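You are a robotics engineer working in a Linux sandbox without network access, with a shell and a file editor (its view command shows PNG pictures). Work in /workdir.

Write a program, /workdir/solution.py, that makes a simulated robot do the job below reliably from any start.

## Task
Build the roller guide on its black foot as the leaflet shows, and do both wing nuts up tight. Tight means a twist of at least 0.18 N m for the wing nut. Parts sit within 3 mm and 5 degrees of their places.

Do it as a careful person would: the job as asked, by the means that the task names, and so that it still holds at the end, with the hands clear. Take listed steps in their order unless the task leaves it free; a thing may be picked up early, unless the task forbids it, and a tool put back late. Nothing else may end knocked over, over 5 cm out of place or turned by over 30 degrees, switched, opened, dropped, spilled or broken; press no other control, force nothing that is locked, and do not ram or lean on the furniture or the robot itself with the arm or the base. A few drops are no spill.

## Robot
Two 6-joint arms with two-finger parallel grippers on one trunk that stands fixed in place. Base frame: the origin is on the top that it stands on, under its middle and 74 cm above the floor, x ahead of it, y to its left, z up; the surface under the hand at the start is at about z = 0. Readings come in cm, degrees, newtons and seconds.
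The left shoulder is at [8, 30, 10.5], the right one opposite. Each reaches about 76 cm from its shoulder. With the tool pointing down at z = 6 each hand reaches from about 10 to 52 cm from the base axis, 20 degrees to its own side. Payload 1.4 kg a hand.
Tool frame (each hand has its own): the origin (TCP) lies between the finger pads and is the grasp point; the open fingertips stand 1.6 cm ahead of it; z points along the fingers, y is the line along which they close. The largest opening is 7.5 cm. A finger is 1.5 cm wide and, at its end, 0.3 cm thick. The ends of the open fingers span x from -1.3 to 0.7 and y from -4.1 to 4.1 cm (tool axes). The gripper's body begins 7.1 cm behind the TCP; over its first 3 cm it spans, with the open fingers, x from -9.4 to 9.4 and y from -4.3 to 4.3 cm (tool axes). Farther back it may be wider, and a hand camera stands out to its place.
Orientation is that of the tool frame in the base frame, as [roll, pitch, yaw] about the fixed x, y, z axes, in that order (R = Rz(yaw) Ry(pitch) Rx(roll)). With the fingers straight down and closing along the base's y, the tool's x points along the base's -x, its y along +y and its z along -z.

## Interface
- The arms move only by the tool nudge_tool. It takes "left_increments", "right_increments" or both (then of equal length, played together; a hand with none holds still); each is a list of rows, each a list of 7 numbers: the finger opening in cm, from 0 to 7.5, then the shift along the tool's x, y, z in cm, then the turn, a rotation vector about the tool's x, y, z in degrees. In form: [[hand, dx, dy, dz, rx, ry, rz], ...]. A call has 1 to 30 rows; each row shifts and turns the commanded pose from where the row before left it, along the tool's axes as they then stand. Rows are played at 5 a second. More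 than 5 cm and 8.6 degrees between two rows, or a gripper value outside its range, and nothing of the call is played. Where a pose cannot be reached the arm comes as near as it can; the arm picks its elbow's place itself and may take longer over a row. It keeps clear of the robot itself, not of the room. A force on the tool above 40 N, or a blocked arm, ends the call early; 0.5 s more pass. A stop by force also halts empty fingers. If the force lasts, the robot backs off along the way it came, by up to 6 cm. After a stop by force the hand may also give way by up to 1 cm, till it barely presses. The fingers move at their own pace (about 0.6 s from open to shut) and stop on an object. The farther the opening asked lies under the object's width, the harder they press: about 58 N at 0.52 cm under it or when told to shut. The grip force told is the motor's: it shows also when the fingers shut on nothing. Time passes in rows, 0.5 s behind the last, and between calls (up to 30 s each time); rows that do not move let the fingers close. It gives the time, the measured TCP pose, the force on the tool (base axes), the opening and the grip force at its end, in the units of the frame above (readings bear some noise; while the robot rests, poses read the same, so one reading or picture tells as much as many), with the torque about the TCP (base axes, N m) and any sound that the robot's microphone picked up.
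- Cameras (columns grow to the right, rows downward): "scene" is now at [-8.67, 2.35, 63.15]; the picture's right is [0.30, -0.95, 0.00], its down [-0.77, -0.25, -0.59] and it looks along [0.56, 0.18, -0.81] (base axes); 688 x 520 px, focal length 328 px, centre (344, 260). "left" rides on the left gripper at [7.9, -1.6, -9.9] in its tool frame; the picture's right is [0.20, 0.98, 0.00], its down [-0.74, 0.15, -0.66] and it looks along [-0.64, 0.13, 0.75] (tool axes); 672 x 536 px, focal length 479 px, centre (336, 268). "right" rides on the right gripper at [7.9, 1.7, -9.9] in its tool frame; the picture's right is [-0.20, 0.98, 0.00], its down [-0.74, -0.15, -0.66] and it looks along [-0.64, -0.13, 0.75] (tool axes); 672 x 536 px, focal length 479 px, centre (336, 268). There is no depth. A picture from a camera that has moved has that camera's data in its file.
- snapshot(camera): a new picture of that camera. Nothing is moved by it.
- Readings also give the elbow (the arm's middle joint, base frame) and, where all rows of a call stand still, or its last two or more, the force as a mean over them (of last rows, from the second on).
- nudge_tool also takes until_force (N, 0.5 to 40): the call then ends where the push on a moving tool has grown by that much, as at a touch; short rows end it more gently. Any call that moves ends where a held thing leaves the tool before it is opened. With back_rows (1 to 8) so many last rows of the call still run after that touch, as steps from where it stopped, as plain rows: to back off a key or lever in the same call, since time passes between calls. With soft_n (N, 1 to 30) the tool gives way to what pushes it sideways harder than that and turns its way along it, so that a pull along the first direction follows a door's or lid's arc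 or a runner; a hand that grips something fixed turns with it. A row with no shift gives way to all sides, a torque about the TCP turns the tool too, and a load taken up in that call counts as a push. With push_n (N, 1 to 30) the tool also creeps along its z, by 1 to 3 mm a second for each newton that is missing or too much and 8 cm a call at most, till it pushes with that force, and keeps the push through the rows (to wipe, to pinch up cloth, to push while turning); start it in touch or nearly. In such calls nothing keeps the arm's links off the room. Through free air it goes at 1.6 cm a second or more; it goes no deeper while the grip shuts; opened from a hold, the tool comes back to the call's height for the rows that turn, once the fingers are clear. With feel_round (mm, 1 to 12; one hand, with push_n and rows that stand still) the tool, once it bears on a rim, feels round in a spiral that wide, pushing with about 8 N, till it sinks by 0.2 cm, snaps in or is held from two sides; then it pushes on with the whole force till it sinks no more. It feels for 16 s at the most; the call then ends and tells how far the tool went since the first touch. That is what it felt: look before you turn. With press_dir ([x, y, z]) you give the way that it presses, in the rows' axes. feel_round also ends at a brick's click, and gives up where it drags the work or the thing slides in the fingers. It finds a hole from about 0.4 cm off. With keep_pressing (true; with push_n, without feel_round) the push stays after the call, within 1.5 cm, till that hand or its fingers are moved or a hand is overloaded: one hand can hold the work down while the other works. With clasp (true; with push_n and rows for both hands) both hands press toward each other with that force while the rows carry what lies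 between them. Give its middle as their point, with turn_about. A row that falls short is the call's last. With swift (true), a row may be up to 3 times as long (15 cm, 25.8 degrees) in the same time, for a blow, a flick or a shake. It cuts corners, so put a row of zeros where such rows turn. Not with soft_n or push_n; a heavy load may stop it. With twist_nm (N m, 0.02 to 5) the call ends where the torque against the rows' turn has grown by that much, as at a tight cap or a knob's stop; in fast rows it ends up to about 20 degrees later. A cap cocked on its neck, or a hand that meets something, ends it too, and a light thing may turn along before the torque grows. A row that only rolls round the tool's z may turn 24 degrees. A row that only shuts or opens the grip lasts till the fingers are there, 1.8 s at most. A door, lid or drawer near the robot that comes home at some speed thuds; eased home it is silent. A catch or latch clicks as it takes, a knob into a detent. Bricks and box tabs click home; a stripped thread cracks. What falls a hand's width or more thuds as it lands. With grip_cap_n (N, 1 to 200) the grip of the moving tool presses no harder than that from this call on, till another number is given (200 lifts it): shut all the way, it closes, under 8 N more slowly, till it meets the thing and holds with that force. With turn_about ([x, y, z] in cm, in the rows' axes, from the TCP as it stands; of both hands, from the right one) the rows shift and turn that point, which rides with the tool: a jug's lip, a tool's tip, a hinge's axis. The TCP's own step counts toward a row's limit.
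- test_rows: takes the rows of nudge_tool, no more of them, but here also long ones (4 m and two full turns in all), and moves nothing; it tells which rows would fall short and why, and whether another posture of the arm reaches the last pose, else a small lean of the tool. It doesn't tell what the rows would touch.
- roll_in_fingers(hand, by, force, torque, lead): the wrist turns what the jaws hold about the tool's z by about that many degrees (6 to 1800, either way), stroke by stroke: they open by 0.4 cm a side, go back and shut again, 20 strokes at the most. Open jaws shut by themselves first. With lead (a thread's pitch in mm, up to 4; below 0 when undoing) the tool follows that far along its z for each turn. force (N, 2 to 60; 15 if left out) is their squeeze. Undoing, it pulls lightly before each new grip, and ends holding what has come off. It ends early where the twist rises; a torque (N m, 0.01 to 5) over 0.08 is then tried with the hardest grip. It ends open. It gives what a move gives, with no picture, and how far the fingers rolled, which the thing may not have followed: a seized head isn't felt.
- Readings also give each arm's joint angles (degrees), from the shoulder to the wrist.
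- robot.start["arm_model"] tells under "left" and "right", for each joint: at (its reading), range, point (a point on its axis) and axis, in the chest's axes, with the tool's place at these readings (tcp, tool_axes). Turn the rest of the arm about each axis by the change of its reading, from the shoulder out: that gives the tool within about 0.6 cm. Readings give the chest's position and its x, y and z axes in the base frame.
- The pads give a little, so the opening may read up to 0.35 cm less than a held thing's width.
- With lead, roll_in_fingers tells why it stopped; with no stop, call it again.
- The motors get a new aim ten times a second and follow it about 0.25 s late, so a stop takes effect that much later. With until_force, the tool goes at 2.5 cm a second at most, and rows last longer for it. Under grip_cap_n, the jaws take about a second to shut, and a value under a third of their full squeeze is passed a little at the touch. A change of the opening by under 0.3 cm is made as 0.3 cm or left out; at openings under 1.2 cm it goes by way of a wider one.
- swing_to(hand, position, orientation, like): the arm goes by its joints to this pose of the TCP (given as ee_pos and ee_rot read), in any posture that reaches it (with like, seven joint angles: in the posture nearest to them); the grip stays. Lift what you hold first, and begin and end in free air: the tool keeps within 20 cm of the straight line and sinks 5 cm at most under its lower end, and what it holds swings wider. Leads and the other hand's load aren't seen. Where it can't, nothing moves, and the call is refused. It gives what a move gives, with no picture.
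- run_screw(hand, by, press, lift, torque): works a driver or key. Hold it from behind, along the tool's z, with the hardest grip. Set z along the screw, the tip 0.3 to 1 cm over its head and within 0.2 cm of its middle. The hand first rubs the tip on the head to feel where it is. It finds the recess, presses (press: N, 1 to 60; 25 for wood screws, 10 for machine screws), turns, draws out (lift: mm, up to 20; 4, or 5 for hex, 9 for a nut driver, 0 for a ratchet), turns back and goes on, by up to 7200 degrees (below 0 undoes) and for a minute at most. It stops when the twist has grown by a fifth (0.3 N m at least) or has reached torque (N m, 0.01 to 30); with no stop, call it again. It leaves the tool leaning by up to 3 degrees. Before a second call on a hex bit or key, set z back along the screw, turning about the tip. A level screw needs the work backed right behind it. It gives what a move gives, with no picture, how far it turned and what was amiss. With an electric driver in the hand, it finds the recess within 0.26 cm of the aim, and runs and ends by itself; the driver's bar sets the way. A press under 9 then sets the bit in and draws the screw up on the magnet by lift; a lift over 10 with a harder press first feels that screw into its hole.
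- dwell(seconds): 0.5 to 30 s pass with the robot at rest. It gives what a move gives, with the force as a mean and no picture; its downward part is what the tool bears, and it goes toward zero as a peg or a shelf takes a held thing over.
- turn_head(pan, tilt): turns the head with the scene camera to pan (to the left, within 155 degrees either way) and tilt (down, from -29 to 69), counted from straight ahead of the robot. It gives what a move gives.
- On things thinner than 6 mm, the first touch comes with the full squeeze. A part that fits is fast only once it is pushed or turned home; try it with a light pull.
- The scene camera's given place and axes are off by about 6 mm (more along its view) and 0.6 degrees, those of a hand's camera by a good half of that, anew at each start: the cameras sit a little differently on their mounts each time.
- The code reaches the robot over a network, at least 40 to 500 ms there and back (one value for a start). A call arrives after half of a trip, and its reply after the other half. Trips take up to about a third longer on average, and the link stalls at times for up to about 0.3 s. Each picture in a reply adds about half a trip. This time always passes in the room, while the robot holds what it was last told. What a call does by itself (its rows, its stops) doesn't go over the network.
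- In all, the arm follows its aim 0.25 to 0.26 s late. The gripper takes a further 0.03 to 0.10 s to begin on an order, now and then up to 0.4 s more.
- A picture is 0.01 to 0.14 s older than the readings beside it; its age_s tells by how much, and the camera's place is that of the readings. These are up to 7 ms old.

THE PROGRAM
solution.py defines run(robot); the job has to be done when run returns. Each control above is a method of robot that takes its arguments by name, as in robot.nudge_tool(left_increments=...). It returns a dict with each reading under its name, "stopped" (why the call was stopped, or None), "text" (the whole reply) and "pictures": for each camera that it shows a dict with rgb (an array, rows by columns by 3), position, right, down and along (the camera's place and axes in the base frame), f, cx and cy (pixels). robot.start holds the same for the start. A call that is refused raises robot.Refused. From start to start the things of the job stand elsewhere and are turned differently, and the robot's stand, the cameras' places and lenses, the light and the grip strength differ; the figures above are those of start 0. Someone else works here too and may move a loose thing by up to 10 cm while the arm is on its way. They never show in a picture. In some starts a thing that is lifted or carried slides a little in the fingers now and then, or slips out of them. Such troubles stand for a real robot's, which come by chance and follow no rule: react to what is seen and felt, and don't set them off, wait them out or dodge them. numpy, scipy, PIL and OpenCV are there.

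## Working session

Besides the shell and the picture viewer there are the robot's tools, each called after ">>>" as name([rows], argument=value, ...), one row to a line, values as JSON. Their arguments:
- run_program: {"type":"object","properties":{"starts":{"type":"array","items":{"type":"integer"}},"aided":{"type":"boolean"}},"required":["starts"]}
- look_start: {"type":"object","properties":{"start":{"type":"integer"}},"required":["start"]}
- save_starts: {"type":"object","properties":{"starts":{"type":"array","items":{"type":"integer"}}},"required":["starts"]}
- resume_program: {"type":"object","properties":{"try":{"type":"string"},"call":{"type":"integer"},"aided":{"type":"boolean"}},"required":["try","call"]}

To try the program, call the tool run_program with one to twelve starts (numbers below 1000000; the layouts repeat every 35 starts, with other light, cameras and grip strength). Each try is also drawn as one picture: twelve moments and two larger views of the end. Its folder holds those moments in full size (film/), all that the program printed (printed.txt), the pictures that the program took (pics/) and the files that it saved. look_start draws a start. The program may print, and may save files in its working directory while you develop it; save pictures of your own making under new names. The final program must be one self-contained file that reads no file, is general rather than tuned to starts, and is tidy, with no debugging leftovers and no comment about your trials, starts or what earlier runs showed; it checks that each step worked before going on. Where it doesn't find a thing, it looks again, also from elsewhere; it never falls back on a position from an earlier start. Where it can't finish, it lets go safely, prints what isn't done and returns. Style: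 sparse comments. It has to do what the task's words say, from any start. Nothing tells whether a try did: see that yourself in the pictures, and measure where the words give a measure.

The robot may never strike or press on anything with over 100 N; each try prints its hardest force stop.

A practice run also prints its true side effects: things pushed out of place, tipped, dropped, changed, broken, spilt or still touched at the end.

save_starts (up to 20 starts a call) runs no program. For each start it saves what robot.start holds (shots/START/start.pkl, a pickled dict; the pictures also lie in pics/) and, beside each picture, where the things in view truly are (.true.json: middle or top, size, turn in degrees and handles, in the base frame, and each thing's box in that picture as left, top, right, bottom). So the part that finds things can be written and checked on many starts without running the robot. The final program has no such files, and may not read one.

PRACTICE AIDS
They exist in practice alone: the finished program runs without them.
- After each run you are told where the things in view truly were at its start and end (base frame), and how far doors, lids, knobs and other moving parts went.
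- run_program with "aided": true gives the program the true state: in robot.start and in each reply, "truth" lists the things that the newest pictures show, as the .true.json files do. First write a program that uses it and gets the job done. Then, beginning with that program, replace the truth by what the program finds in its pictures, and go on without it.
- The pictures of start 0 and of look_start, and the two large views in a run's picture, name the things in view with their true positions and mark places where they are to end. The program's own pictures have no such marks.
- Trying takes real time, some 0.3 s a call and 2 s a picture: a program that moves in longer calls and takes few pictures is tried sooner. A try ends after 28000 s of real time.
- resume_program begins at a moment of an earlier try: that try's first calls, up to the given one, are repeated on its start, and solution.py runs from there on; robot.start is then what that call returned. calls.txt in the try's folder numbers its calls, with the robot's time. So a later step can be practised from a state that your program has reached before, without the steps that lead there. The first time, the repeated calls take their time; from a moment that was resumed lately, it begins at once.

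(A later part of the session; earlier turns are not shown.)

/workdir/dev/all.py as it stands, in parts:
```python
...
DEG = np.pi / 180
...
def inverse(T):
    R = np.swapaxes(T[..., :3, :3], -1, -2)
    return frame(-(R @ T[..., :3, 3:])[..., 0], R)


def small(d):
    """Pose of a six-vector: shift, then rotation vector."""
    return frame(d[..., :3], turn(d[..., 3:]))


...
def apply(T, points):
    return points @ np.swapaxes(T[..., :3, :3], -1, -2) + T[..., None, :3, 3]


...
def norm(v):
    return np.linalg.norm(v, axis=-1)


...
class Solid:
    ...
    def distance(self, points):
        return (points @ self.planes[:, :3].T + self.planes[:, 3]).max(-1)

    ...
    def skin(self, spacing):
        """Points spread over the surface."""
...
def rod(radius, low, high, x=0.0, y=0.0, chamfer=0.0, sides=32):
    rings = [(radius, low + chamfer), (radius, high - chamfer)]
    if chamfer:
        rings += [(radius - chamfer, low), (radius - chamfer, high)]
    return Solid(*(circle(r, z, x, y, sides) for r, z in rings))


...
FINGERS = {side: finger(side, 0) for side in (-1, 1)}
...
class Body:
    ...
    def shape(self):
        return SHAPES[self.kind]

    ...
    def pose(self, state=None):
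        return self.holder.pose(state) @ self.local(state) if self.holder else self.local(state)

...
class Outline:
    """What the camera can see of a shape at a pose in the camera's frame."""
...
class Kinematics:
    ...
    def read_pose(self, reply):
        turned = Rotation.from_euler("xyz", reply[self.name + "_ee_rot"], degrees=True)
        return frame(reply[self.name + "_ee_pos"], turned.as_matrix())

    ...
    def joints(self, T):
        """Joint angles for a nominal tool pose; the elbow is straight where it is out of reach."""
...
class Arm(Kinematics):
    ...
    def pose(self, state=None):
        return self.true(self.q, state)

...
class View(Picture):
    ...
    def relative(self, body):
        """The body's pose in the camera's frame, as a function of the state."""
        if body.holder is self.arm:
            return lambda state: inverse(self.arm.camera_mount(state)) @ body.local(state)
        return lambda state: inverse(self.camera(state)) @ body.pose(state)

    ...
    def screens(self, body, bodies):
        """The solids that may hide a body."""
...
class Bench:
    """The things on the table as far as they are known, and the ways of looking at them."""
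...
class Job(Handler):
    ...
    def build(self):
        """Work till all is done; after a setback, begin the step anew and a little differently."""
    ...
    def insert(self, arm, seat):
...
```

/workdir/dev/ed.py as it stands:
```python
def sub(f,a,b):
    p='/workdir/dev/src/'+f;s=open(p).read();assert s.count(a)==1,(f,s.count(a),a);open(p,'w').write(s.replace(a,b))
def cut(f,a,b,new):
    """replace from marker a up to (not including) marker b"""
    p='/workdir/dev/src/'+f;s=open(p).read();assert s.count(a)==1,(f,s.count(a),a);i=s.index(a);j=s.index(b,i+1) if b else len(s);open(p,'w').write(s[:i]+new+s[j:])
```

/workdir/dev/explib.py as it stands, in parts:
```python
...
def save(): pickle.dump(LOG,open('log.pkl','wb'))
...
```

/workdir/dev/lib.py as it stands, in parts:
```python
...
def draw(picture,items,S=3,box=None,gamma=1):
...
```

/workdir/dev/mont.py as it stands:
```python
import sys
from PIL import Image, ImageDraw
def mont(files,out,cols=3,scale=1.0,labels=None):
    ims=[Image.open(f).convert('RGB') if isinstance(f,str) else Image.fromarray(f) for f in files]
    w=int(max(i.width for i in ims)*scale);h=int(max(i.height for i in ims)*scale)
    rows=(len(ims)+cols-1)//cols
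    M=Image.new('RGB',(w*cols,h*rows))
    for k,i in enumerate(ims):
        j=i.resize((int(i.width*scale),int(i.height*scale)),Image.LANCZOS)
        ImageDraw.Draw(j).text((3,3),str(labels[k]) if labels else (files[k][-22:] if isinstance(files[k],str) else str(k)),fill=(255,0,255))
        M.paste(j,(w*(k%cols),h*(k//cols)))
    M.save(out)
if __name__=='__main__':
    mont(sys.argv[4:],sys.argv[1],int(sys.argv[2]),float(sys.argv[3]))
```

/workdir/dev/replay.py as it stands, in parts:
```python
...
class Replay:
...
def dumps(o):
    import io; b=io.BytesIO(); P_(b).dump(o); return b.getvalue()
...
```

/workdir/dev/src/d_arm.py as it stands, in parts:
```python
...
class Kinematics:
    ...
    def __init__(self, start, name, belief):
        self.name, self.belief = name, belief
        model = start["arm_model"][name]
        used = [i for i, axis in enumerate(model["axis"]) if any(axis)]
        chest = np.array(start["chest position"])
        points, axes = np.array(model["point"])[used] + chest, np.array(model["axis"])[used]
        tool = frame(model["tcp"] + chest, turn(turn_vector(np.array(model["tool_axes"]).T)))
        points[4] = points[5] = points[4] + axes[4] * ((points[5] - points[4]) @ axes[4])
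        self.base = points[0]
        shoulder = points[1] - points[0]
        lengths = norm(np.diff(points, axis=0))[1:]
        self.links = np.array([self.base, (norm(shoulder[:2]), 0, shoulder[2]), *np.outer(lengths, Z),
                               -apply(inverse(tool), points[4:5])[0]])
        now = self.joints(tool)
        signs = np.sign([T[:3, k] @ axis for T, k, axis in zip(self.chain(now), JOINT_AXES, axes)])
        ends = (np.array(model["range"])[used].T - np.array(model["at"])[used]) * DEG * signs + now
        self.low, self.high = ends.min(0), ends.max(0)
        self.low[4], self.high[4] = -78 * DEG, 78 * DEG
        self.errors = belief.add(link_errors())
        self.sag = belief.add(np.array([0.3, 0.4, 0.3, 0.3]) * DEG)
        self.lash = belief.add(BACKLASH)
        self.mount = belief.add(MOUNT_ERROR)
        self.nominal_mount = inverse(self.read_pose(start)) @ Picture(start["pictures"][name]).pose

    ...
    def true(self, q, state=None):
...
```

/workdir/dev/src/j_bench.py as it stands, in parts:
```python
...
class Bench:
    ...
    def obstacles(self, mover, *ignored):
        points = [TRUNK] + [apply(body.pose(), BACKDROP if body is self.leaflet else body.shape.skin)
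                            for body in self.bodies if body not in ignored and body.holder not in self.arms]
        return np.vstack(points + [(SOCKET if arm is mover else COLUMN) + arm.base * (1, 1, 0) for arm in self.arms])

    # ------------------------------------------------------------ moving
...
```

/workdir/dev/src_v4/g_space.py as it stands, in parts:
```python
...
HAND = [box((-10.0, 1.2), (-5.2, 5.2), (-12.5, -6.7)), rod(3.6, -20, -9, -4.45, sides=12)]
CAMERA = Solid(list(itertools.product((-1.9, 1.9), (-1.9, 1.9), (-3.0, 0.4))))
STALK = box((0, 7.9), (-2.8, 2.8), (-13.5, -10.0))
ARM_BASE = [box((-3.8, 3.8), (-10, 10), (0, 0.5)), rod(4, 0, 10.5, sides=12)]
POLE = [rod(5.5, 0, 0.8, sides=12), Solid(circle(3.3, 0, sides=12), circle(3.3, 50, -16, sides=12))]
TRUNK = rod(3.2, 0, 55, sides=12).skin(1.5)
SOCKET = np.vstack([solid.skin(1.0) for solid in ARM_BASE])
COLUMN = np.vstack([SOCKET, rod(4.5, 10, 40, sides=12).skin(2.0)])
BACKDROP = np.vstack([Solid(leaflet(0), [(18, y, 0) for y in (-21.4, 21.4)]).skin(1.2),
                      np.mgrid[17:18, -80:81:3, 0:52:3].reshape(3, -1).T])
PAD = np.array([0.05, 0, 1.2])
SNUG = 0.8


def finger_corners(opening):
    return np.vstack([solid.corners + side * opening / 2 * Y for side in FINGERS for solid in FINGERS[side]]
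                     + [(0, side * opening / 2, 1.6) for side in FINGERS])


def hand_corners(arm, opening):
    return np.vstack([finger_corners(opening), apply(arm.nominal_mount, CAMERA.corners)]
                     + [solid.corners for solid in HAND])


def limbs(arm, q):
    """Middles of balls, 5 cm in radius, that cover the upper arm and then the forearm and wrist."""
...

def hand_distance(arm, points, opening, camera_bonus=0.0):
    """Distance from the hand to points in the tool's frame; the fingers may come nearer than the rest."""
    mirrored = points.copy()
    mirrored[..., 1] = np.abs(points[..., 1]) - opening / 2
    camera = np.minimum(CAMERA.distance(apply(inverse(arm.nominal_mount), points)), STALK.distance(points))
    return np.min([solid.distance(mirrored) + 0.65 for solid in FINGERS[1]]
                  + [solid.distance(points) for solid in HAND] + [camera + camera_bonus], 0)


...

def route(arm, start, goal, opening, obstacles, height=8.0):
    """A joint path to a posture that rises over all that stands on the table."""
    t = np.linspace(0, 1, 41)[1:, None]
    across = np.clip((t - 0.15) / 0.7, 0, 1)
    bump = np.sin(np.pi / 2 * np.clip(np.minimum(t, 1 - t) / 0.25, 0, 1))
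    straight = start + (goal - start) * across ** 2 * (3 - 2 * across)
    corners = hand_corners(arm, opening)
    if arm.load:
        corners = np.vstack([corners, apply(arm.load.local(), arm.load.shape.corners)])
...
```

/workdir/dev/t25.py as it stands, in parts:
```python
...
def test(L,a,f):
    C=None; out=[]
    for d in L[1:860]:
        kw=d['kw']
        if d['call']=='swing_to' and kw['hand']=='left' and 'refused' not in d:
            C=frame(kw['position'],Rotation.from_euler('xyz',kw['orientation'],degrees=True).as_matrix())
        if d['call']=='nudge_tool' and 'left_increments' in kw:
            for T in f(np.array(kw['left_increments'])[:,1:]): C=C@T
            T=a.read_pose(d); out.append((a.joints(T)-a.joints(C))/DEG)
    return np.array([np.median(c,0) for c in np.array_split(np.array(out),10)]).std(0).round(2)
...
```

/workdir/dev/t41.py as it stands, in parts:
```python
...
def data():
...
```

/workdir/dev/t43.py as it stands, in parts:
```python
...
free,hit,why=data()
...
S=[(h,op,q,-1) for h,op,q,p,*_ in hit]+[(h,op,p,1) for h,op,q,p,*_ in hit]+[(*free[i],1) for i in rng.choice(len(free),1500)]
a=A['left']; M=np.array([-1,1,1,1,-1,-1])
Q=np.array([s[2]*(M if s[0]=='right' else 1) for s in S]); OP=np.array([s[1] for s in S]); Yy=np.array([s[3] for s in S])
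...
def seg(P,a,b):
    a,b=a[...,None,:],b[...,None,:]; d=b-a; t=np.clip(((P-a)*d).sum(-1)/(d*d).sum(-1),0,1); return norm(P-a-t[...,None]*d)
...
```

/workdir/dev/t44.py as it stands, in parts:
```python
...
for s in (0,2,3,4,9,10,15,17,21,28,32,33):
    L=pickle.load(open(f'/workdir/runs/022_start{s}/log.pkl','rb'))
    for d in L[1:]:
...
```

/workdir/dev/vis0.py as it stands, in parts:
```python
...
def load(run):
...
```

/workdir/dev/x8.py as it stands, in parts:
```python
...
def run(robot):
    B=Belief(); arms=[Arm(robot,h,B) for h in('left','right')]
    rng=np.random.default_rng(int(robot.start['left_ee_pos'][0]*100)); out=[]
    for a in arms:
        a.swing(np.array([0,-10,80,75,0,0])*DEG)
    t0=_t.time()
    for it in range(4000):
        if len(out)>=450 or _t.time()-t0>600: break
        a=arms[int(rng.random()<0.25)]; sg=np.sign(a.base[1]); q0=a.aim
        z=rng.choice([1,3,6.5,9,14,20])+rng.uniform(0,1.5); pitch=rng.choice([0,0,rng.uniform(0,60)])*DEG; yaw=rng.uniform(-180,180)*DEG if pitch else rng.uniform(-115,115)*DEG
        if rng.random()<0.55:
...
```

```bash
cd /workdir/dev; cat > t45.py <<'E'
from t43 import *
import t43
# pairs (mirrored in y), centre balls, camera, wrist
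PA=np.array([(0,3.6,0,2.5),(0.4,5.6,-4.4,2.2),(-3.5,5,-4.8,3.1),(-8,5.4,-6,2.7)]); CE=np.array([(-3.5,-8.4,5.5),(-4.1,-12,4.8),(-4,-17.6,5.2),(-7.6,-7.6,3.6)])
x0=np.r_[PA.ravel(),CE.ravel(),9,-2.1,-10.7,2.6, 4.1,-8.5,-1,3.3, 3.4,1.2,-12.8,38.2,1.5, -1.5,0,6,5.5, 0,9,0,2.5, -1.6,-.6,4, -1.1,2.6,-5.1,25.5,4, 5,4, 0,3]
def gaps(x,detail=False):
    T,C=t43.T,t43.C
    PA=x[:16].reshape(-1,4); CE=x[16:28].reshape(-1,3); H=np.vstack([PA,PA*(1,-1,1,1),np.insert(CE,1,0,1),x[28:32]])
    W=np.array([(0,0,0,x[32]),(x[33],0,x[34],x[35])]); B=x[36:]
    P=np.concatenate([apply(T,H[:,:3]),apply(C[4],W[:,:3])],1); R=np.r_[H[:,3],W[:,3]]
    el=C[2][:,:3,3]; up=C[1]; base=a.base*(1,1,0); v=lambda x,z:np.array([x,0,z]); Pm=P.copy(); Pm[...,1]=abs(Pm[...,1])
    g=[seg(P,v(*B[0:2]),v(*B[2:4]))-B[4], seg(Pm,base+v(B[5],B[6]),base+v(B[5],B[7]))-B[8],
       seg(Pm,base+v(B[9],B[11])-B[10]*Y,base+v(B[9],B[11])+B[10]*Y)-B[12],
       norm(P-apply(up,v(*B[13:15])[None]))-B[15], seg(P,apply(up,v(*B[16:18])[None])[:,0],apply(up,v(*B[18:20])[None])[:,0])-B[20],
       norm(P-v(B[23],0))-B[24]]
    G=(np.stack(g,1)-R).reshape(len(P),-1)
    fore=el[:,None]+np.linspace(0,1,7)[:,None]*(C[3][:,:3,3]-el)[:,None]
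    f=seg(fore,v(*B[0:2]),v(*B[2:4]))-B[4]
    G=np.c_[G,f[:,:6].min(1)-B[21],f[:,6]-B[22]]
    return G if detail else G.min(1)
def res(x,soft):
    G=gaps(x,True); m=G.min(1); g=m-soft*np.log(np.exp(-(G-m[:,None])/soft).sum(1))
    return np.r_[np.logaddexp(0,-Yy*g/.15)*.15,0.05*(x-x0)]
if __name__=='__main__':
    x=x0
    for soft in (.3,.1):
        x=least_squares(res,x,args=(soft,),loss='soft_l1',f_scale=.5,max_nfev=30).x
        g=gaps(x); print(soft,'hit gap',np.percentile(g[Yy<0],[1,10,50,90,97,99,100]).round(2),'free',np.percentile(g[Yy>0],[0,1,3,10]).round(2),flush=True)
    print(x[:16].reshape(-1,4).round(1),x[16:28].reshape(-1,3).round(1),x[28:36].round(1),x[36:].round(1),sep='\n'); pickle.dump(x,open('/tmp/gx2.pkl','wb'))
    w=gaps(x,True).argmin(1)[Yy<0]; print(np.bincount(w,minlength=92)[:90].reshape(6,-1),np.bincount(w,minlength=92)[90:])
    for i in np.flatnonzero((Yy<0)&(g>1.2))[:15]: print(S[i][0],(Q[i]/DEG).round(),T[i,:3,3].round(),g[i].round(1),gaps(x,True)[i].argmin(),hit[i][4:])
E
export OMP_NUM_THREADS=1; time python t45.py
```

```text
0.3 hit gap [-1.22 -0.8  -0.31  0.14  0.33  0.48  2.44] free [-0.82 -0.25 -0.1   0.15]
0.1 hit gap [-1.28 -0.86 -0.38  0.07  0.26  0.42  2.23] free [-1.   -0.28 -0.14  0.08]
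[[-0.1  3.8  0.5  1.8]
 [ 0.2  5.6 -5.1  1.8]
 [-3.6  2.3 -4.8  4.9]
 [-8.2  5.3 -6.2  2.3]]
[[ -2.6 -10.    5.3]
 [ -4.1 -12.    4.8]
 [ -4.4 -18.4   4.8]
 [ -4.6  -8.4   6.2]]
[  8.7  -2.  -10.7   2.2   4.1  -7.7   1.9   3.3]
[  3.    2.8 -12.7  39.3   1.3  -0.2  -0.   10.7   4.9   0.4   7.6   3.    3.2  -0.7  -1.4   3.6  -0.1   1.5  -4.2  25.7   3.7   4.5   4.3  -0.6   5.5]
[[  8   5   5  40  50  21  39  69  12   0   7  32  96   0  23]
 [  0   4   0   1   0   5   0   2   0   0   0   0  29   0   0]
 [ 27   0   3   0  37   1  25   0   0   0   0   0   8   0   0]
 [113 103  55   0  82  55  44   1   3   0   0   0  28   0   0]
 [  0  35  23   0   0  36  16   1   0   0   0   0 196   0   0]
 [ 19   0   0   0  53   0   0   0   0   0   0   0   1   0   0]] [28 14]
left [-110.  -10.   89.   81.  -52.  -65.] [ 6.  0. 21.] 2.2 14 (0.7, 1.0)
real	1m50.765s
user	1m35.367s
sys	0m14.494s
```

```bash
cd /workdir/dev; cat > t46.py <<'E'
from t41 import *
s,n=map(int,sys.argv[1:3]); L=pickle.load(open(f'/workdir/runs/022_start{s}/log.pkl','rb')); a=A['left']
d=L[n]; p=next(x for x in L[n-1::-1] if 'left_ee_pos' in x); print({k:v for k,v in d.items() if k not in('truth','kw') and 'right' not in k and k!='text'}); print(p['time'],p['left_ee_pos'])
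T=a.read_pose(p)
for r in d['kw']['left_increments']:
    T=T@small(np.array(r[1:])*np.repeat([1,DEG],3)); print(T[:3,3].round(1),(a.joints(T)/DEG).round(1))
print([(t['name'],t['centre']) for t in d['truth']])
E
python t46.py 32 235; python t46.py 33 232
```

```text
{'stopped': 'stopped in row 13 (left hand): the arm was blocked; the commanded pose is now the measured one', 'time': 491.8, 'left_ee_pos': [36.5, 30.68, 12.31], 'left_ee_rot': [-176.9, 36.1, -167.4], 'left_contact_force': [1.7, -1.1, 2.6], 'left_wrist_torque': [0.02, 0.03, 0.02], 'left_width': 1.27, 'left_grasp_force': 59.0, 'left_joint angles': [-0.4, -16.0, 0.0, 123.4, 36.7, 94.1, 9.8], 'left_elbow': [0.7, 29.98, 35.9], "left joints allow a turn about the tool's z of": [130.0, -110.0], 'chest position': [0.0, -0.0, 10.52], 'chest axes': [[1.0, 0.0, 0.0], [0.0, 1.0, 0.0], [0.0, 0.0, 1.0]], 'head pan, tilt': [-75.0, 65.9], 'stops so far': 1, 'stopped in row 13 (left hand)': 'the arm was blocked; the commanded pose is now the measured one', 'pictures': {}, 'call': 'nudge_tool', 'n': 235}
486.6 [61.86, 15.72, 8.09]
[61.9 15.8 10.4] [-16.8  54.8  19.2  74.7 -18.9 -42.3]
[61.4 16.8 13.1] [-15.8  49.4  23.9  72.8 -17.7 -40.5]
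[59.6 18.9 14.9] [-13.8  41.2  34.2  69.8 -16.  -37. ]
[57.4 21.  16.3] [-11.9  33.2  44.4  66.8 -14.3 -33.4]
[54.8 22.9 17.2] [-10.   25.3  54.5  63.8 -12.6 -29.9]
[52.1 24.7 17.6] [ -8.2  17.5  64.4  60.9 -11.  -26.5]
[49.1 26.2 17.6] [ -6.3   9.9  74.1  58.   -9.4 -23.2]
[46.1 27.6 17.2] [ -4.6   2.6  83.5  55.2  -7.9 -19.9]
[43.1 28.7 16.4] [ -2.8  -4.6  92.7  52.4  -6.4 -16.8]
[40.2 29.7 15.2] [ -1.2 -11.6 101.7  49.7  -4.9 -13.7]
[37.4 30.5 13.6] [  0.5 -18.3 110.4  47.1  -3.5 -10.7]
[36.7 30.6 12. ] [  0.9 -18.  112.9  46.3  -3.1  -9.8]
[36.7 30.6 11.1] [  0.9 -16.3 112.9  46.3  -3.1  -9.8]
[('guide foot', [36.9, 30.7, 3.4]), ('bronze bush', [40.4, 30.4, 16.0]), ('guide roller', [52.3, 19.8, 1.3]), ('guide roller', [28.5, -23.2, 1.3]), ('guide roller', [25.4, 9.7, 1.3]), ('top rail', [49.1, 7.7, 0.6]), ('spacer', [21.9, 18.6, 1.6]), ('spacer', [16.9, -3.1, 1.6]), ('wing nut', [12.3, -11.0, 0.9]), ('wing nut', [34.3, -3.2, 0.9]), ('bush board', [60.0, 33.3, 1.0]), ('axle stand', [68.0, 23.9, 1.1]), ('spacer board', [27.9, -1.1, 0.9]), ('collet chuck', [-47.2, -61.0, 7.1]), ('collet chuck', [-49.8, -53.5, 7.1]), ('collet chuck', [-52.1, -66.0, 7.1])]
{'stopped': 'stopped in row 8 (left hand): the arm was blocked (forearm on something outside); the commanded pose is now the measured one', 'time': 388.8, 'left_ee_pos': [35.31, 20.92, 10.58], 'left_ee_rot': [-132.9, -77.1, 0.9], 'left_contact_force': [-2.0, -1.8, 2.8], 'left_wrist_torque': [0.17, 0.14, 0.03], 'left_width': 1.27, 'left_grasp_force': 53.3, 'left_joint angles': [50.8, 32.8, 0.0, 119.3, 75.0, 167.1, -51.7], 'left_elbow': [16.29, 17.4, 32.71], "left joints allow a turn about the tool's z of": [60.0, -180.0], 'the left forearm leant on something, up to 44 N': '', 'chest position': [0.0, 0.0, 10.49], 'chest axes':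 [[1.0, 0.0, 0.0001], [0.0, 1.0, 0.0], [-0.0001, 0.0, 1.0]], 'head pan, tilt': [-45.0, 55.0], 'hardest press of base, trunk or arm so far': '44 N', 'stops so far': 1, 'stopped in row 8 (left hand)': 'the arm was blocked (forearm on something outside); the commanded pose is now the measured one', 'pictures': {}, 'call': 'nudge_tool', 'n': 232}
386.6 [35.15, 22.89, 6.69]
[35.2 22.7  7. ] [-47.9  20.2 115.1  64.2 -62.8  87.6]
[35.1 22.7  6.7] [-48.5  22.9 115.5  63.8 -66.   83.6]
[35.1 22.6  6.5] [-49.   26.  115.3  64.1 -69.1  78.9]
[35.3 22.2  6.6] [-49.3  29.7 113.3  66.9 -72.3  73. ]
[35.2 22.2  6.4] [-49.5  34.2 111.6  70.8 -75.5  64.8]
[35.1 22.1  6.1] [-49.5  40.1 108.8  78.4 -78.6  52.8]
[35.  22.1  6. ] [-49.4  45.1 106.   87.  -80.3  41.1]
[35.1 22.2  5.9] [-49.   47.4 104.7  91.1 -81.   35.6]
[('guide foot', [37.8, 20.3, 3.4]), ('bronze bush', [40.4, 17.9, 3.3]), ('guide roller', [15.0, -8.8, 1.3]), ('steel axle', [37.8, 20.3, 3.1]), ('thrust washer', [37.8, 20.3, 1.8]), ('bronze bush', [37.8, 20.3, 3.3]), ('guide roller', [3.2, 12.5, 1.3]), ('steel axle', [40.4, 17.9, 3.1]), ('thrust washer', [40.4, 17.9, 1.8]), ('bronze bush', [35.3, 20.7, 11.4]), ('guide roller', [24.5, -18.2, 1.3]), ('top rail', [36.6, -16.4, 0.6]), ('spacer', [16.2, -1.9, 1.6]), ('spacer', [14.6, 8.8, 1.6]), ('wing nut', [32.3, 14.0, 0.9]), ('wing nut', [19.5, 19.8, 0.9])]
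```

```bash
cd /workdir/dev; python - <<'E'
from ed import *
sub('g_space.py','''TRUNK = rod(3.2, 0, 55, sides=12).skin(1.5)
''','''TRUNK = np.vstack([solid.skin(1.5) for solid in POLE])
''')
sub('g_space.py','''SNUG = 0.8
''','''SNUG = 0.8
# The robot keeps balls on the hand (x, y, z, radius) off capsules on itself (two ends, radius).
GUARD_BALLS = np.array([(x, side * y, z, radius) for side in (-1, 1) for x, y, z, radius in (
    (-0.1, 3.8, 0.5, 1.8), (0.2, 5.6, -5.1, 1.8), (-3.6, 2.3, -4.8, 4.9), (-8.2, 5.3, -6.2, 2.3))]
    + [(-2.6, 0, -10, 5.3), (-4.6, 0, -8.4, 6.2), (-4.4, 0, -18.4, 4.8)])
GUARD_POLE = [((3, 0, 2.8), (-12.7, 0, 39.3), 1.3), ((-0.6, 0, 0), (-0.6, 0, -1), 5.5)]
GUARD_BASE = [((-0.2, 0, -6.4), (-0.2, 0, 4.3), 4.9), ((0.4, -7.6, -3.4), (0.4, 7.6, -3.4), 3.2)]
GUARD_UPPER_ARM = [((-0.7, 0, -1.4), (-0.1, 0, 1.5), 3.6), ((-0.1, 0, 1.5), (-4.2, 0, 25.7), 3.7)]
''')
cut('g_space.py','def hand_distance(','def route(','''def self_gap(arm, q):
    """For each posture, how far the arm is from where the robot would stop it as too near to itself."""
    def nearest(points, radii, capsules):
        gaps = []
        for a, b, radius in capsules:
            span, off = np.subtract(b, a), points - a
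            gaps.append(norm(off - np.clip(off @ span / (span @ span), 0, 1)[..., None] * span) - radius - radii)
        return np.min(gaps, (0, -1))

    chain, camera = arm.chain(q), arm.nominal_mount[:3, 3] * (1.1, 1.2, 1.08)
    balls = np.concatenate([apply(chain[6], np.vstack([GUARD_BALLS[:, :3], camera])),
                            apply(chain[4], np.array([(-7.7, 0, 1.9)]))], -2)
    radii = np.r_[GUARD_BALLS[:, 3], 2.2, 3.3]
    return np.min([nearest(balls, radii, GUARD_POLE), nearest(limbs(arm, q)[..., 7:14, :], 4.5, GUARD_POLE),
                   nearest(balls - arm.base, radii, GUARD_BASE), nearest(balls - arm.base * (1, -1, 1), radii, GUARD_BASE),
                   nearest(apply(inverse(chain[1]), balls), radii, GUARD_UPPER_ARM)], 0) - arm.shyness


def hand_distance(arm, points, opening):
    """Distance from the hand to points in the tool's frame; the fingers may come nearer than the rest."""
    mirrored = points.copy()
    mirrored[..., 1] = np.abs(points[..., 1]) - opening / 2
    return np.min([solid.distance(mirrored) + 0.65 for solid in FINGERS[1]]
                  + [solid.distance(points) for solid in HAND + [STALK]]
                  + [CAMERA.distance(apply(inverse(arm.nominal_mount), points))], 0)


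def clearance(arm, q, opening, obstacles):
    """For each posture, the least gap between the arm and the table, itself or the obstacles' points."""
    tools, balls, corners = arm.true(q), limbs(arm, q)[:, 4:], hand_corners(arm, opening)
    gaps = np.min([apply(tools, corners[corners[:, 2] < -4])[..., 2].min(1), balls[..., 2].min(1) - 6,
                   self_gap(arm, q)], 0)
    far = obstacles[:, 0] > 12
    tall = KDTree(obstacles[far | (np.abs(obstacles[:, 1] + arm.base[1]) < 11)])
    for k, tool in enumerate(tools):
        points = apply(inverse(tool), obstacles)
        points = points[norm(points - (-2, 0, -9)) < 17]
        gaps[k] = hand_distance(arm, points, opening).min(initial=gaps[k])
        gaps[k] = min(gaps[k], tall.query(balls[k])[0].min() - 5)
    return gaps


''')
E
python - <<'E'
import sys; sys.path.insert(0,'/workdir/dev')
from ed import *
sub('g_space.py','''    far = obstacles[:, 0] > 12
    tall = KDTree(obstacles[far | (np.abs(obstacles[:, 1] + arm.base[1]) < 11)])
''','''    tall = KDTree(obstacles[obstacles[:, 2] > 4])
''')
sub('g_space.py','''tall.query(balls[k])[0].min() - 5)''','''tall.query(balls[k])[0].min() - 5)''')
sub('d_arm.py','''        self.name, self.belief = name, belief
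''','''        self.name, self.belief, self.shyness = name, belief, 0.3
''')
sub('j_bench.py','''        points = [TRUNK] + [apply(body.pose(), BACKDROP if body is self.leaflet else body.shape.skin)
                            for body in self.bodies if body not in ignored and body.holder not in self.arms]
        return np.vstack(points + [(SOCKET if arm is mover else COLUMN) + arm.base * (1, 1, 0) for arm in self.arms])
''','''        """Points on the things and on the other arm; with no mover, on all of the robot's stand."""
        points = [apply(body.pose(), BACKDROP if body is self.leaflet else body.shape.skin)
                  for body in self.bodies if body not in ignored and body.holder not in self.arms]
        points += [COLUMN + arm.base * (1, 1, 0) for arm in self.arms if arm is not mover]
        return np.vstack(points + [TRUNK] * (mover is None))
''')
sub('g_space.py','''SOCKET = np.vstack([solid.skin(1.0) for solid in ARM_BASE])
COLUMN = np.vstack([SOCKET, rod(4.5, 10, 40, sides=12).skin(2.0)])
''','''COLUMN = np.vstack([solid.skin(1.5) for solid in ARM_BASE + [rod(4.5, 10, 40, sides=12)]])
''')
sub('g_space.py','''TRUNK = np.vstack([solid.skin(1.5) for solid in POLE])
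''','''TRUNK = POLE[0].skin(1.5)
''')
E
cat > t47.py <<'E'
from t41 import *
free,hit,why=data()
for nm,S in(('hit',hit),('free',free)):
    g=np.concatenate([self_gap(A[h],np.array([s[2] for s in S if s[0]==h]))+.3 for h in A]); print(nm,np.percentile(g,[0,1,10,50,90,97,99,100]).round(2))
E
python t47.py; cd ..; for s in 33 32 0; do echo == $s; grep -E "SETBACK|plan|survey|spotted|route" runs/022_start$s/say.txt | cut -c1-330 | awk '$1>140 || /SETB/' | head -32; done
```

```text
hit [-1.89 -1.24 -0.84 -0.34  0.12  0.31  0.47  2.17]
free [-0.99 -0.12  0.51  2.64  5.98  9.87 12.1  16.4 ]
== 33
141  226 plan washer [54.322 39.438  1.862] left cost 2.1 tilt 15 goal [35.993 22.588  4.4  ]
143  230 replan left cost 2.0 tilt 15 goal [35.998 22.492  4.403]
145  233 replan left cost 2.0 tilt 15 goal [35.991 22.48   4.404]
163  258 plan bush [27.923 38.828  1.4  ] left cost 0.5 tilt 5 goal [41.4   17.683  4.014]
165  262 replan left cost 0.5 tilt 5 goal [41.439 17.68   4.014]
183  288 plan bush [50.1   27.079  2.2  ] left cost 1.2 tilt 10 goal [38.735 20.056  4.008]
185  292 replan left cost 1.1 tilt 10 goal [38.741 20.043  4.007]
202  315 plan bush [66.257 45.683  0.7  ] none
204  325 replan none
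204  325 SETBACK no way to take the bush
204  325 plan bush [66.21  45.682  0.7  ] left cost 7.8 tilt 50 goal [36.045 22.433  4.007]
206  336 replan none
206  336 SETBACK no way to take the bush
207  345 plan bush [66.136 45.783  0.701] left cost 9.5 tilt 50 goal [36.042 22.437  4.007]
209  347 replan left cost 7.9 tilt 50 goal [36.047 22.429  4.007]
232  389 SETBACK the left arm was stopped: stopped in row 8 (left hand): the arm was blocked (forearm on something outside); the commanded pose is now the measured one
234  391 SETBACK no room to set the bush down
234  391 SETBACK no room to set the bush down
234  391 SETBACK no room to set the bush down
== 32
 44   97 SETBACK no axle where one was expected
 57  119 SETBACK the foot is not where it was
 82  183 SETBACK the stand is not where it was seen
116  262 SETBACK the board is not where it was seen
150  339 plan washer [57.655 35.465  1.867] left cost 2.2 tilt 20 goal [35.691 30.695  4.398]
152  344 replan left cost 2.0 tilt 20 goal [35.695 30.678  4.398]
173  378 plan washer [60.7   38.908  1.896] left cost 2.5 tilt 25 goal [32.631 32.71   4.4  ]
175  383 replan left cost 2.7 tilt 30 goal [32.631 32.699  4.4  ]
177  388 replan left cost 2.4 tilt 25 goal [32.672 32.713  4.401]
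179  392 replan left cost 2.4 tilt 25 goal [32.673 32.693  4.4  ]
198  423 plan bush [48.865 22.837  1.4  ] left cost 0.7 tilt 0 goal [38.729 28.663  3.995]
200  428 replan left cost 0.7 tilt 0 goal [39.149 28.665  3.999]
223  467 plan bush [61.382 16.383  1.4  ] left cost 2.1 tilt 35 goal [36.097 30.614  3.999]
225  472 replan left cost 1.5 tilt 30 goal [36.147 30.596  3.999]
235  492 SETBACK the left arm was stopped: stopped in row 13 (left hand): the arm was blocked; the commanded pose is now the measured one
269  555 plan bush [74.393 34.341  1.401] none
270  555 SETBACK no bush where one was expected
270  555 SETBACK no bush was seen
277  579 survey lea(66,-5)3.0 foo(36,31)3.0 axl(36,31)3.0 axl(39,29)3.0 axl(33,33)3.0 bus(39,29)3.0 bus(36,31)3.0 was(33,33)3.0 was(39,29)3.0 was(36,31)3.0 boa(60,33)0.9 sta(68,23)0.9 tra(28,-1)0.9 spa(27,-3)0.0 spa(30,1)0.0 rai(49,7)0.9 rol(53,19)0.9 rol(29,-23)0.9 spa(17,-3)0.9 rol(26,9)0.9 spa(22,18)0.8 nut(13,-11)0.8 nut(34,
277  579 plan bush [75.457 34.166  0.7  ] none
278  579 SETBACK no bush where one was expected
278  579 SETBACK no bush was seen
286  606 survey lea(66,-5)3.0 foo(36,31)3.0 axl(36,31)3.0 axl(39,29)3.0 axl(33,33)3.0 bus(39,29)3.0 bus(36,31)3.0 was(33,33)3.0 was(39,29)3.0 was(36,31)3.0 sta(68,24)0.7 boa(60,33)0.7 tra(28,-1)0.9 spa(27,-3)0.0 spa(30,1)0.0 rai(49,7)0.9 rol(26,10)0.9 spa(17,-3)0.9 rol(29,-23)0.9 nut(13,-11)0.8 spa(22,18)0.8 nut(34,-3)0.8 rol(53
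286  606 plan bush [74.311 33.969  1.4  ] none
287  606 SETBACK no bush where one was expected
287  606 SETBACK no bush was seen
== 0
 33   76 SETBACK the foot is not where it was
181  354 SETBACK the washer did not go on
224  428 SETBACK the washer did not go on
268  505 SETBACK the washer did not go on
269  507 SETBACK no room to set the washer down
269  507 SETBACK no room to set the washer down
269  507 SETBACK no room to set the washer down
```

```bash
cd /workdir/dev; sed -i 's/name, belief, 0.3/name, belief, 0.5/' src/d_arm.py; python - <<'E'
import pickle
for s in (33,32,0,21):
    L=pickle.load(open(f'/workdir/runs/022_start{s}/log.pkl','rb')); seen={}
    for d in L:
        for t in d.get('truth') or []:
            if t['name'] in('bronze bush','axle stand','bush board') and (t['centre'][0]>55 or s==21 and t['centre'][0]>35) and t['centre'][2]<3:
                seen.setdefault((t['name'],tuple(t['centre']),t['tilt'],t['yaw']),d['n'])
    print(s,seen)
E
python mont.py /tmp/m.png 2 1 ../runs/022_start33/pics/000_scene.png ../runs/022_start32/pics/000_scene.png ../runs/022_start0/pics/000_scene.png ../runs/022_start21/pics/000_scene.png; awk '$1>=20 && $1<=120' ../runs/022_start32/say.txt | grep -v "see foot" | cut -c1-130 | head -90
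```

```text
33 {('bronze bush', (64.5, 45.3, 1.4), 0, -146.0): 6, ('axle stand', (69.0, 29.9, 1.1), 0, -104.0): 14, ('axle stand', (68.9, 29.9, 1.1), 0, -105.0): 30, ('axle stand', (68.8, 30.0, 1.1), 0, -105.0): 66, ('axle stand', (68.8, 30.1, 1.1), 0, -105.0): 88, ('axle stand', (68.7, 30.1, 1.1), 0, -104.0): 89, ('bronze bush', (64.8, 45.1, 1.4), 1, -147.0): 212}
32 {('bronze bush', (61.3, 16.5, 1.4), 0, 128.0): 0, ('bronze bush', (74.4, 34.4, 1.4), 0, 30.0): 0, ('bush board', (59.9, 33.2, 1.0), 0, -136.0): 0, ('axle stand', (68.3, 23.8, 1.1), 0, -148.0): 25, ('axle stand', (68.1, 23.9, 1.1), 0, -149.0): 67, ('axle stand', (68.0, 23.9, 1.1), 0, -149.0): 128, ('bush board', (59.9, 33.3, 1.0), 0, -136.0): 159, ('bush board', (60.0, 33.3, 1.0), 0, -136.0): 180, ('bronze bush', (61.2, 16.7, 1.4), 1, 129.0): 232}
0 {('bronze bush', (63.6, 33.3, 0.7), 90, -131.0): 0, ('bush board', (56.1, 36.8, 1.0), 0, -131.0): 11, ('axle stand', (72.0, 31.2, 1.1), 0, -140.0): 14, ('axle stand', (71.8, 31.2, 1.1), 0, -140.0): 30, ('axle stand', (71.7, 31.2, 1.1), 0, -140.0): 86}
21 {('bronze bush', (41.1, 29.6, 0.7), 90, 82.0): 0, ('bronze bush', (35.1, 29.2, 2.2), 0, -110.0): 0, ('axle stand', (45.1, 29.7, 1.1), 0, -86.0): 12, ('axle stand', (45.0, 29.7, 1.1), 0, -86.0): 67, ('axle stand', (44.9, 29.7, 1.1), 0, -86.0): 87, ('bronze bush', (35.1, 29.3, 2.2), 0, -110.0): 185}
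 26   65    see stand 0.81/409/2.1 [-4.1  5.   0.  -0.1  0.   1. ] 
 26   65    see leaflet 1.00/497/2.5 [25.7 -0.4  0.1 -0.1 -0.1  0.9] 
 26   65    see board 0.39/308/3.0 [0. 0. 0. 0. 0. 0.] 
 26   65    see axle 0.92/165/0.9 [ 0.3 -0.5  0.1  0.3  0.3  0. ] 
 26   65    see axle 0.89/194/1.2 [-0.8 -0.5 -0.   0.2 -0.4  0. ] 
 26   65    see roller 0.00/0/0.0 [0. 0. 0. 0. 0. 0.] 
 26   65    see bush 0.00/0/0.0 [0. 0. 0. 0. 0. 0.] 
 26   65    see axle 0.96/202/2.0 [-1.4 -0.8 -0.  -0.3 -0.5  0. ] 
 26   65 replan left cost 1.3 tilt 40 goal [38.509 29.159  0.445]
 28   69    see axle 0.90/248/1.7 [ 0.   0.  -0.   0.   0.2  0. ] 
 28   69 at grasp [ 0.711  1.308 -0.635]
 29   71 shut 0.65 [-2.1   0.44  0.81]
 31   73    see axle 0.95/239/1.2 [-0.6  1.4 -0.1  0.   0.3 -0. ] 
 31   73 in hand [ 0.896 -0.194  0.035  0.021  0.379  0.057]
 33   78    see axle 0.85/239/0.7 [-0.2  0.2  0.1 -0.1 -0.1 -0. ] 
 33   78    miss [ 1.6  0.5 79.3  0.5  0.6]
 35   81    see axle 0.81/240/0.4 [-0.1  0.1  0.1 -0.2 -0.3 -0. ] 
 35   81    miss [ 0.8  0.4 17.7 -0.1  0.2]
 36   84 aim 0.06 1
 37   87 sunk [-1.6 -1.3 10.2 -0.7 -0.1] [1.7 0.1 1.1]
 39   89    see axle 0.72/150/0.3 [-0.1  0.   0.1 -0.3 -0.3 -0. ] 
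 39   89    miss [-2.3 -1.8  3.9  0.4  0.7]
 42   93    see axle 0.85/262/0.2 [0.1 0.  0.  0.2 0.  0. ] 
 42   93 TRUE axle [-3.55 -0.04  3.1 ] tilt 0 yaw -138.0 foot [36.9, 30.7] -33.00
 42   93 plan axle [67.549 24.016  3.099] left cost 1.2 tilt 40 goal [35.526 31.128  0.45 ]
 44   97    see stand 0.23/367/3.7 [0. 0. 0. 0. 0. 0.] 
 44   97    see board 0.62/349/3.7 [-36.1  -0.9  -0.    0.   -0.    1.1] 
 44   97    see bush 0.00/0/0.0 [0. 0. 0. 0. 0. 0.] 
 44   97    see bush 0.50/101/3.8 [0. 0. 0. 0. 0. 0.] 
 44   97    see axle 0.33/217/1.5 [0. 0. 0. 0. 0. 0.] 
 44   97 SETBACK no axle where one was expected
 44   97 plan axle [70.865 25.68   3.108] left cost 1.5 tilt 48 goal [34.899 30.52   0.45 ]
 46  101    see stand 0.88/176/7.2 [ 2.3 -0.1  0.   0.  -0.  -0.2] 
 46  101    see board 0.03/75/0.0 [0. 0. 0. 0. 0. 0.] 
 46  101    see bush 0.00/0/0.0 [0. 0. 0. 0. 0. 0.] 
 46  101    see axle 0.96/237/1.1 [0.  0.2 0.  0.1 0.  0. ] 
 46  101 replan left cost 1.5 tilt 48 goal [34.928 30.542  0.45 ]
 48  104    see axle 0.95/258/2.4 [-0.1  0.   0.   0.   0.1 -0. ] 
 48  104 at grasp [-3.541 -0.166 -1.846]
 50  107    see axle 0.87/257/3.8 [-0.1  0.1  0.1 -0.1 -0.2  0. ] 
 50  107 at grasp [ 5.548 -0.867  6.205]
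 52  110    see axle 0.85/271/2.6 [-0.1  0.   0.  -0.  -0.1  0. ] 
 52  110 at grasp [ 8.758 -0.377  6.854]
 53  113 shut 0.65 [ 5.51 -0.24  0.21]
 55  115    see axle 0.90/204/2.2 [-1.3  1.2  1.1 -0.3 -0.6  0. ] 
 55  115 in hand [ 0.501  0.263 10.806 -0.668 -1.414  0.272]
 57  119    see axle 0.89/205/1.3 [-0.7  0.2  0.1 -0.1 -0.   0. ] 
 57  119 SETBACK the foot is not where it was
 66  139 survey lea(65,-5)3.0 foo(35,31)3.0 axl(-7,58)3.0 axl(38,29)3.0 sta(69,24)0.6 axl(65,22)0.0 boa(60,33)0.7 tra(28,-1)0.9 sp
 68  156    see axle 0.95/227/0.9 [-1.   0.4  0.  -1.1 -2.6 -0. ] DRIFT 0.12
 68  156    miss [ 2.2  0.6 73.2  1.4  2. ]
 70  160    see axle 0.83/228/0.7 [-0.5  0.2  0.1  0.4  1.2  0. ] 
 70  160    miss [ 0.6  1.8 17.5 -1.2 -1.4]
 74  169 aim 0.03 4
 75  172 sunk [ 0.3  0.7  8.2 -2.2 -1.9] [-2.4  1.1 -1.5]
 77  173    see axle 0.86/132/0.2 [ 0.  -0.  -0.  -0.  -0.1 -0. ] 
 77  173    miss [-0.5 -0.4  3.8 -0.1  0. ]
 80  178    see axle 0.87/282/0.4 [-0.1 -0.1 -0.1 -0.  -0.3  0. ] 
 80  178 TRUE axle [-0.   0.   3.1] tilt 0 yaw -138.0 foot [36.9, 30.7] -33.00
 80  178 plan axle [68.656 23.87   3.1  ] left cost 2.6 tilt 45 goal [31.935 32.552  0.456]
 82  183    see stand 0.58/331/4.5 [0. 0. 0. 0. 0. 0.] 
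 82  183    see board 0.37/276/0.8 [0. 0. 0. 0. 0. 0.] 
 82  183    see axle 0.20/224/4.2 [0. 0. 0. 0. 0. 0.] 
 82  183    see axle 0.55/301/5.1 [0. 0. 0. 0. 0. 0.] 
 82  183    see bush 0.00/0/0.0 [0. 0. 0. 0. 0. 0.] 
 82  183    see bush 0.43/164/1.5 [0. 0. 0. 0. 0. 0.] 
 82  183    see axle 0.51/266/4.8 [0. 0. 0. 0. 0. 0.] 
 82  183 SETBACK the stand is not where it was seen
 90  202 survey lea(65,-5)3.0 foo(35,31)3.0 axl(35,31)3.0 axl(38,29)3.0 sta(69,24)0.9 axl(65,21)0.0 axl(73,26)0.0 boa(60,33)0.9 tr
 90  202 plan axle [68.653 23.581  3.1  ] left cost 3.5 tilt 45 goal [31.935 32.552  0.456]
 93  221    see stand 0.95/200/1.7 [-14.9   7.2   0.   -0.   -0.   -0.1] 
 93  221    see board 0.18/265/2.6 [0. 0. 0. 0. 0. 0.] 
 93  221    see axle 0.00/0/0.0 [0. 0. 0. 0. 0. 0.] 
 93  221    see axle 0.05/207/0.6 [0. 0. 0. 0. 0. 0.] 
 93  221    see bush 0.00/0/0.0 [0. 0. 0. 0. 0. 0.] 
 93  221    see bush 0.65/152/1.1 [-0.  -0.  -7.6 -9.  -0.   0. ] 
 93  221    see axle 0.95/163/0.9 [-0.5 -0.6  0.  -0.  -0.2  0. ] 
 93  221 replan left cost 2.2 tilt 40 goal [32.388 32.634  0.456]
 95  225    see axle 0.91/251/1.1 [ 1.3  2.2 -0.   0.2  0.1 -0. ] DRIFT 0.25
 95  225 at grasp [ 1.83  -1.65   1.842]
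 97  228    see axle 0.92/251/2.0 [-0.4  0.2 -0.  -0.   0.1  0. ] 
 97  228 at grasp [-7.157 -0.235 -4.923]
 99  231    see axle 0.90/250/0.3 [ 0.3 -0.1 -0.   0.   0.1  0. ] 
 99  231 at grasp [ 5.007 -0.339  3.878]
100  233 shut 0.68 [ 7.97 -0.89  1.75]
102  235    see axle 0.97/186/2.0 [ 1.2 -0.3  1.1  0.4  0.4  0. ] 
102  235 in hand [ 2.022 -0.816  7.786  0.15   0.271  0.22 ]
104  240    see axle 0.99/186/0.6 [ 0.1 -0.1  0.  -0.2 -0.   0. ] 
104  240    miss [ 3.4  0.5 78.4 -0.   0.5]
106  244    see axle 0.91/186/0.4 [ 0.  -0.  -0.  -0.1  0.1  0. ] 
```

View /tmp/m.png

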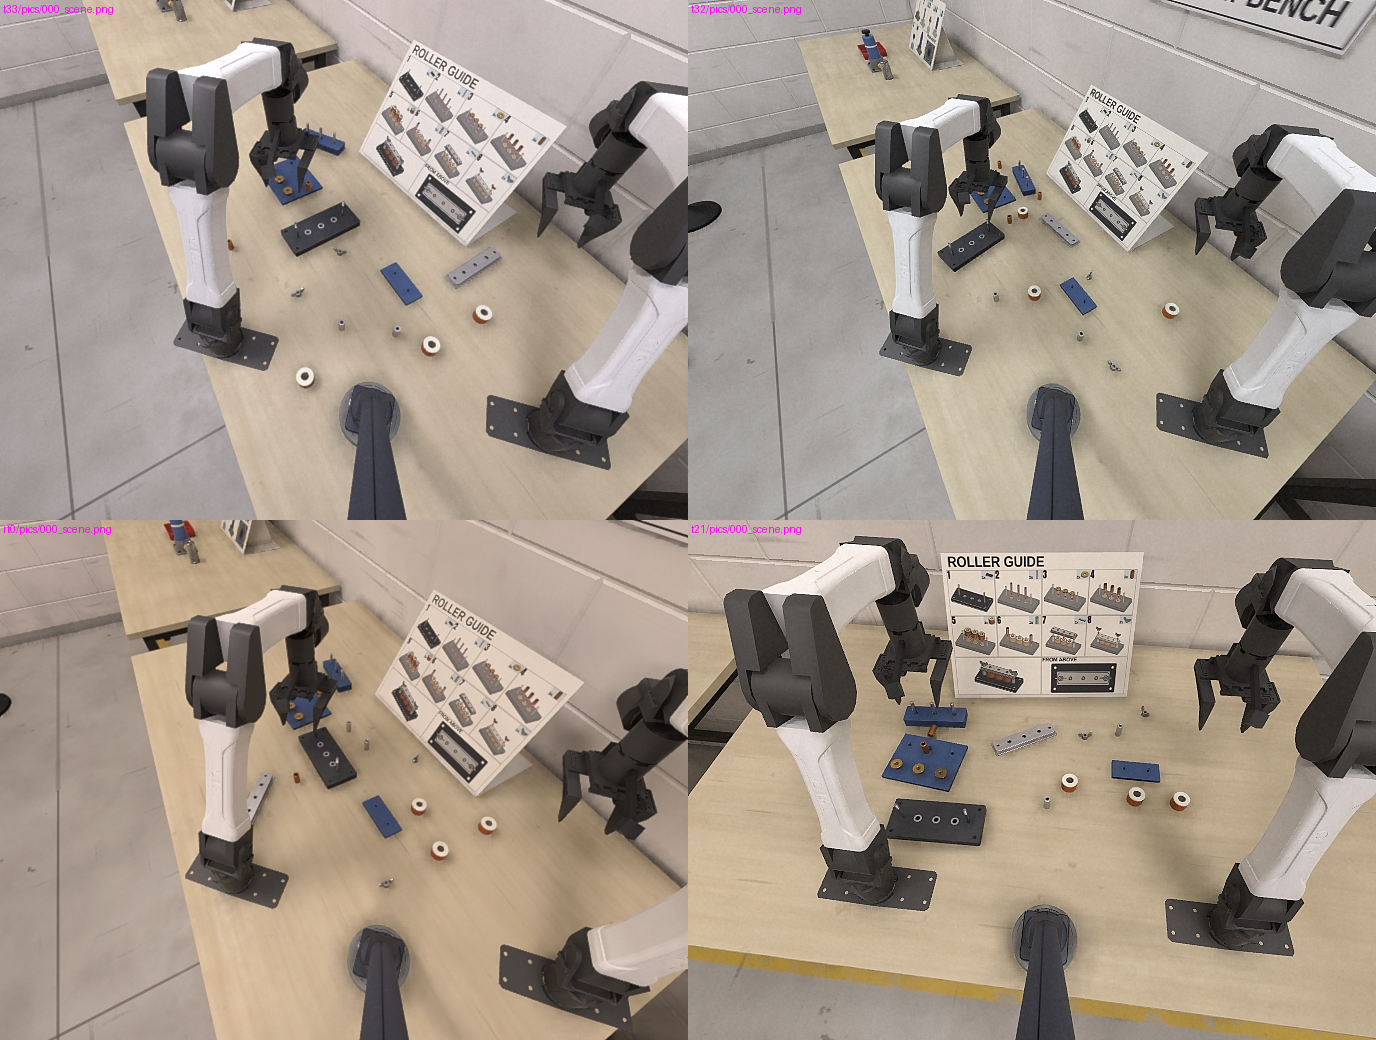

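```bash
cd /workdir/dev; cat > t48.py <<'E'
"""t48.py run n...: expected outlines over the pictures taken at those calls"""
from replay import *
import replay
run=sys.argv[1]; ns=list(map(int,sys.argv[2:]))
R=Replay(run,max(ns)+1); replay.PROXY=R; replay.say=lambda *a:None
_look=Bench.look; fs=[]
def look(self,arm):
    v=_look(self,arm)
    if R.n in ns:
        st=self.belief.mean; items=[(b.shape,v.relative(b)(st),v.screens(b,self.bodies)) for b in self.bodies]
        items=[i for i in items if Outline(v,*i).length>10]
        im=draw(v,items,1.3,(0,0,*v.size)); f=f'/tmp/v{R.n}.png'; Image.fromarray(im).save(f); fs.append(f)
        print(R.n,(arm.q/DEG).round(),arm.pose()[:3,3].round(1)); pickle.dump(dumps((self,arm,v)),open(f'/tmp/v{R.n}.pkl','wb'))
    return v
Bench.look=look
j=Job(R)
try: j.build()
except (End,Setback) as e: pass
mont('/tmp/m.png',2,1,fs) if 0 else os.system('python mont.py /tmp/m.png 2 1 '+' '.join(fs))
E
export OMP_NUM_THREADS=1; SRC=/workdir/dev/src_v3 python t48.py /workdir/runs/022_start32 26 44 57 82
```

```text
Traceback (most recent call last):
  File "/workdir/dev/t48.py", line 17, in <module>
    try: j.build()
         ~~~~~~~^^
  File "/workdir/dev/src_v3/all", line 1842, in build
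  File "/workdir/dev/src_v3/all", line 1866, in step
  File "/workdir/dev/src_v3/all", line 1709, in fetch
  File "/workdir/dev/src_v3/all", line 1731, in inspect
  File "/workdir/dev/t48.py", line 12, in look
    im=draw(v,items,1.3,(0,0,*v.size)); f=f'/tmp/v{R.n}.png'; Image.fromarray(im).save(f); fs.append(f)
  File "/workdir/dev/lib.py", line 22, in draw
    px=[(Outline(picture,sh,T,sc).pixels) for sh,T,sc in items]
         ~~~~~~~^^^^^^^^^^^^^^^^^
  File "/workdir/dev/all.py", line 506, in __init__
    points, spans, outward, plain, border = shape.outline(inverse(pose)[:3, 3])
    ^^^^^^^^^^^^^^^^^^^^^^^^^^^^^^^^^^^^^
ValueError: not enough values to unpack (expected 5, got 4)
```

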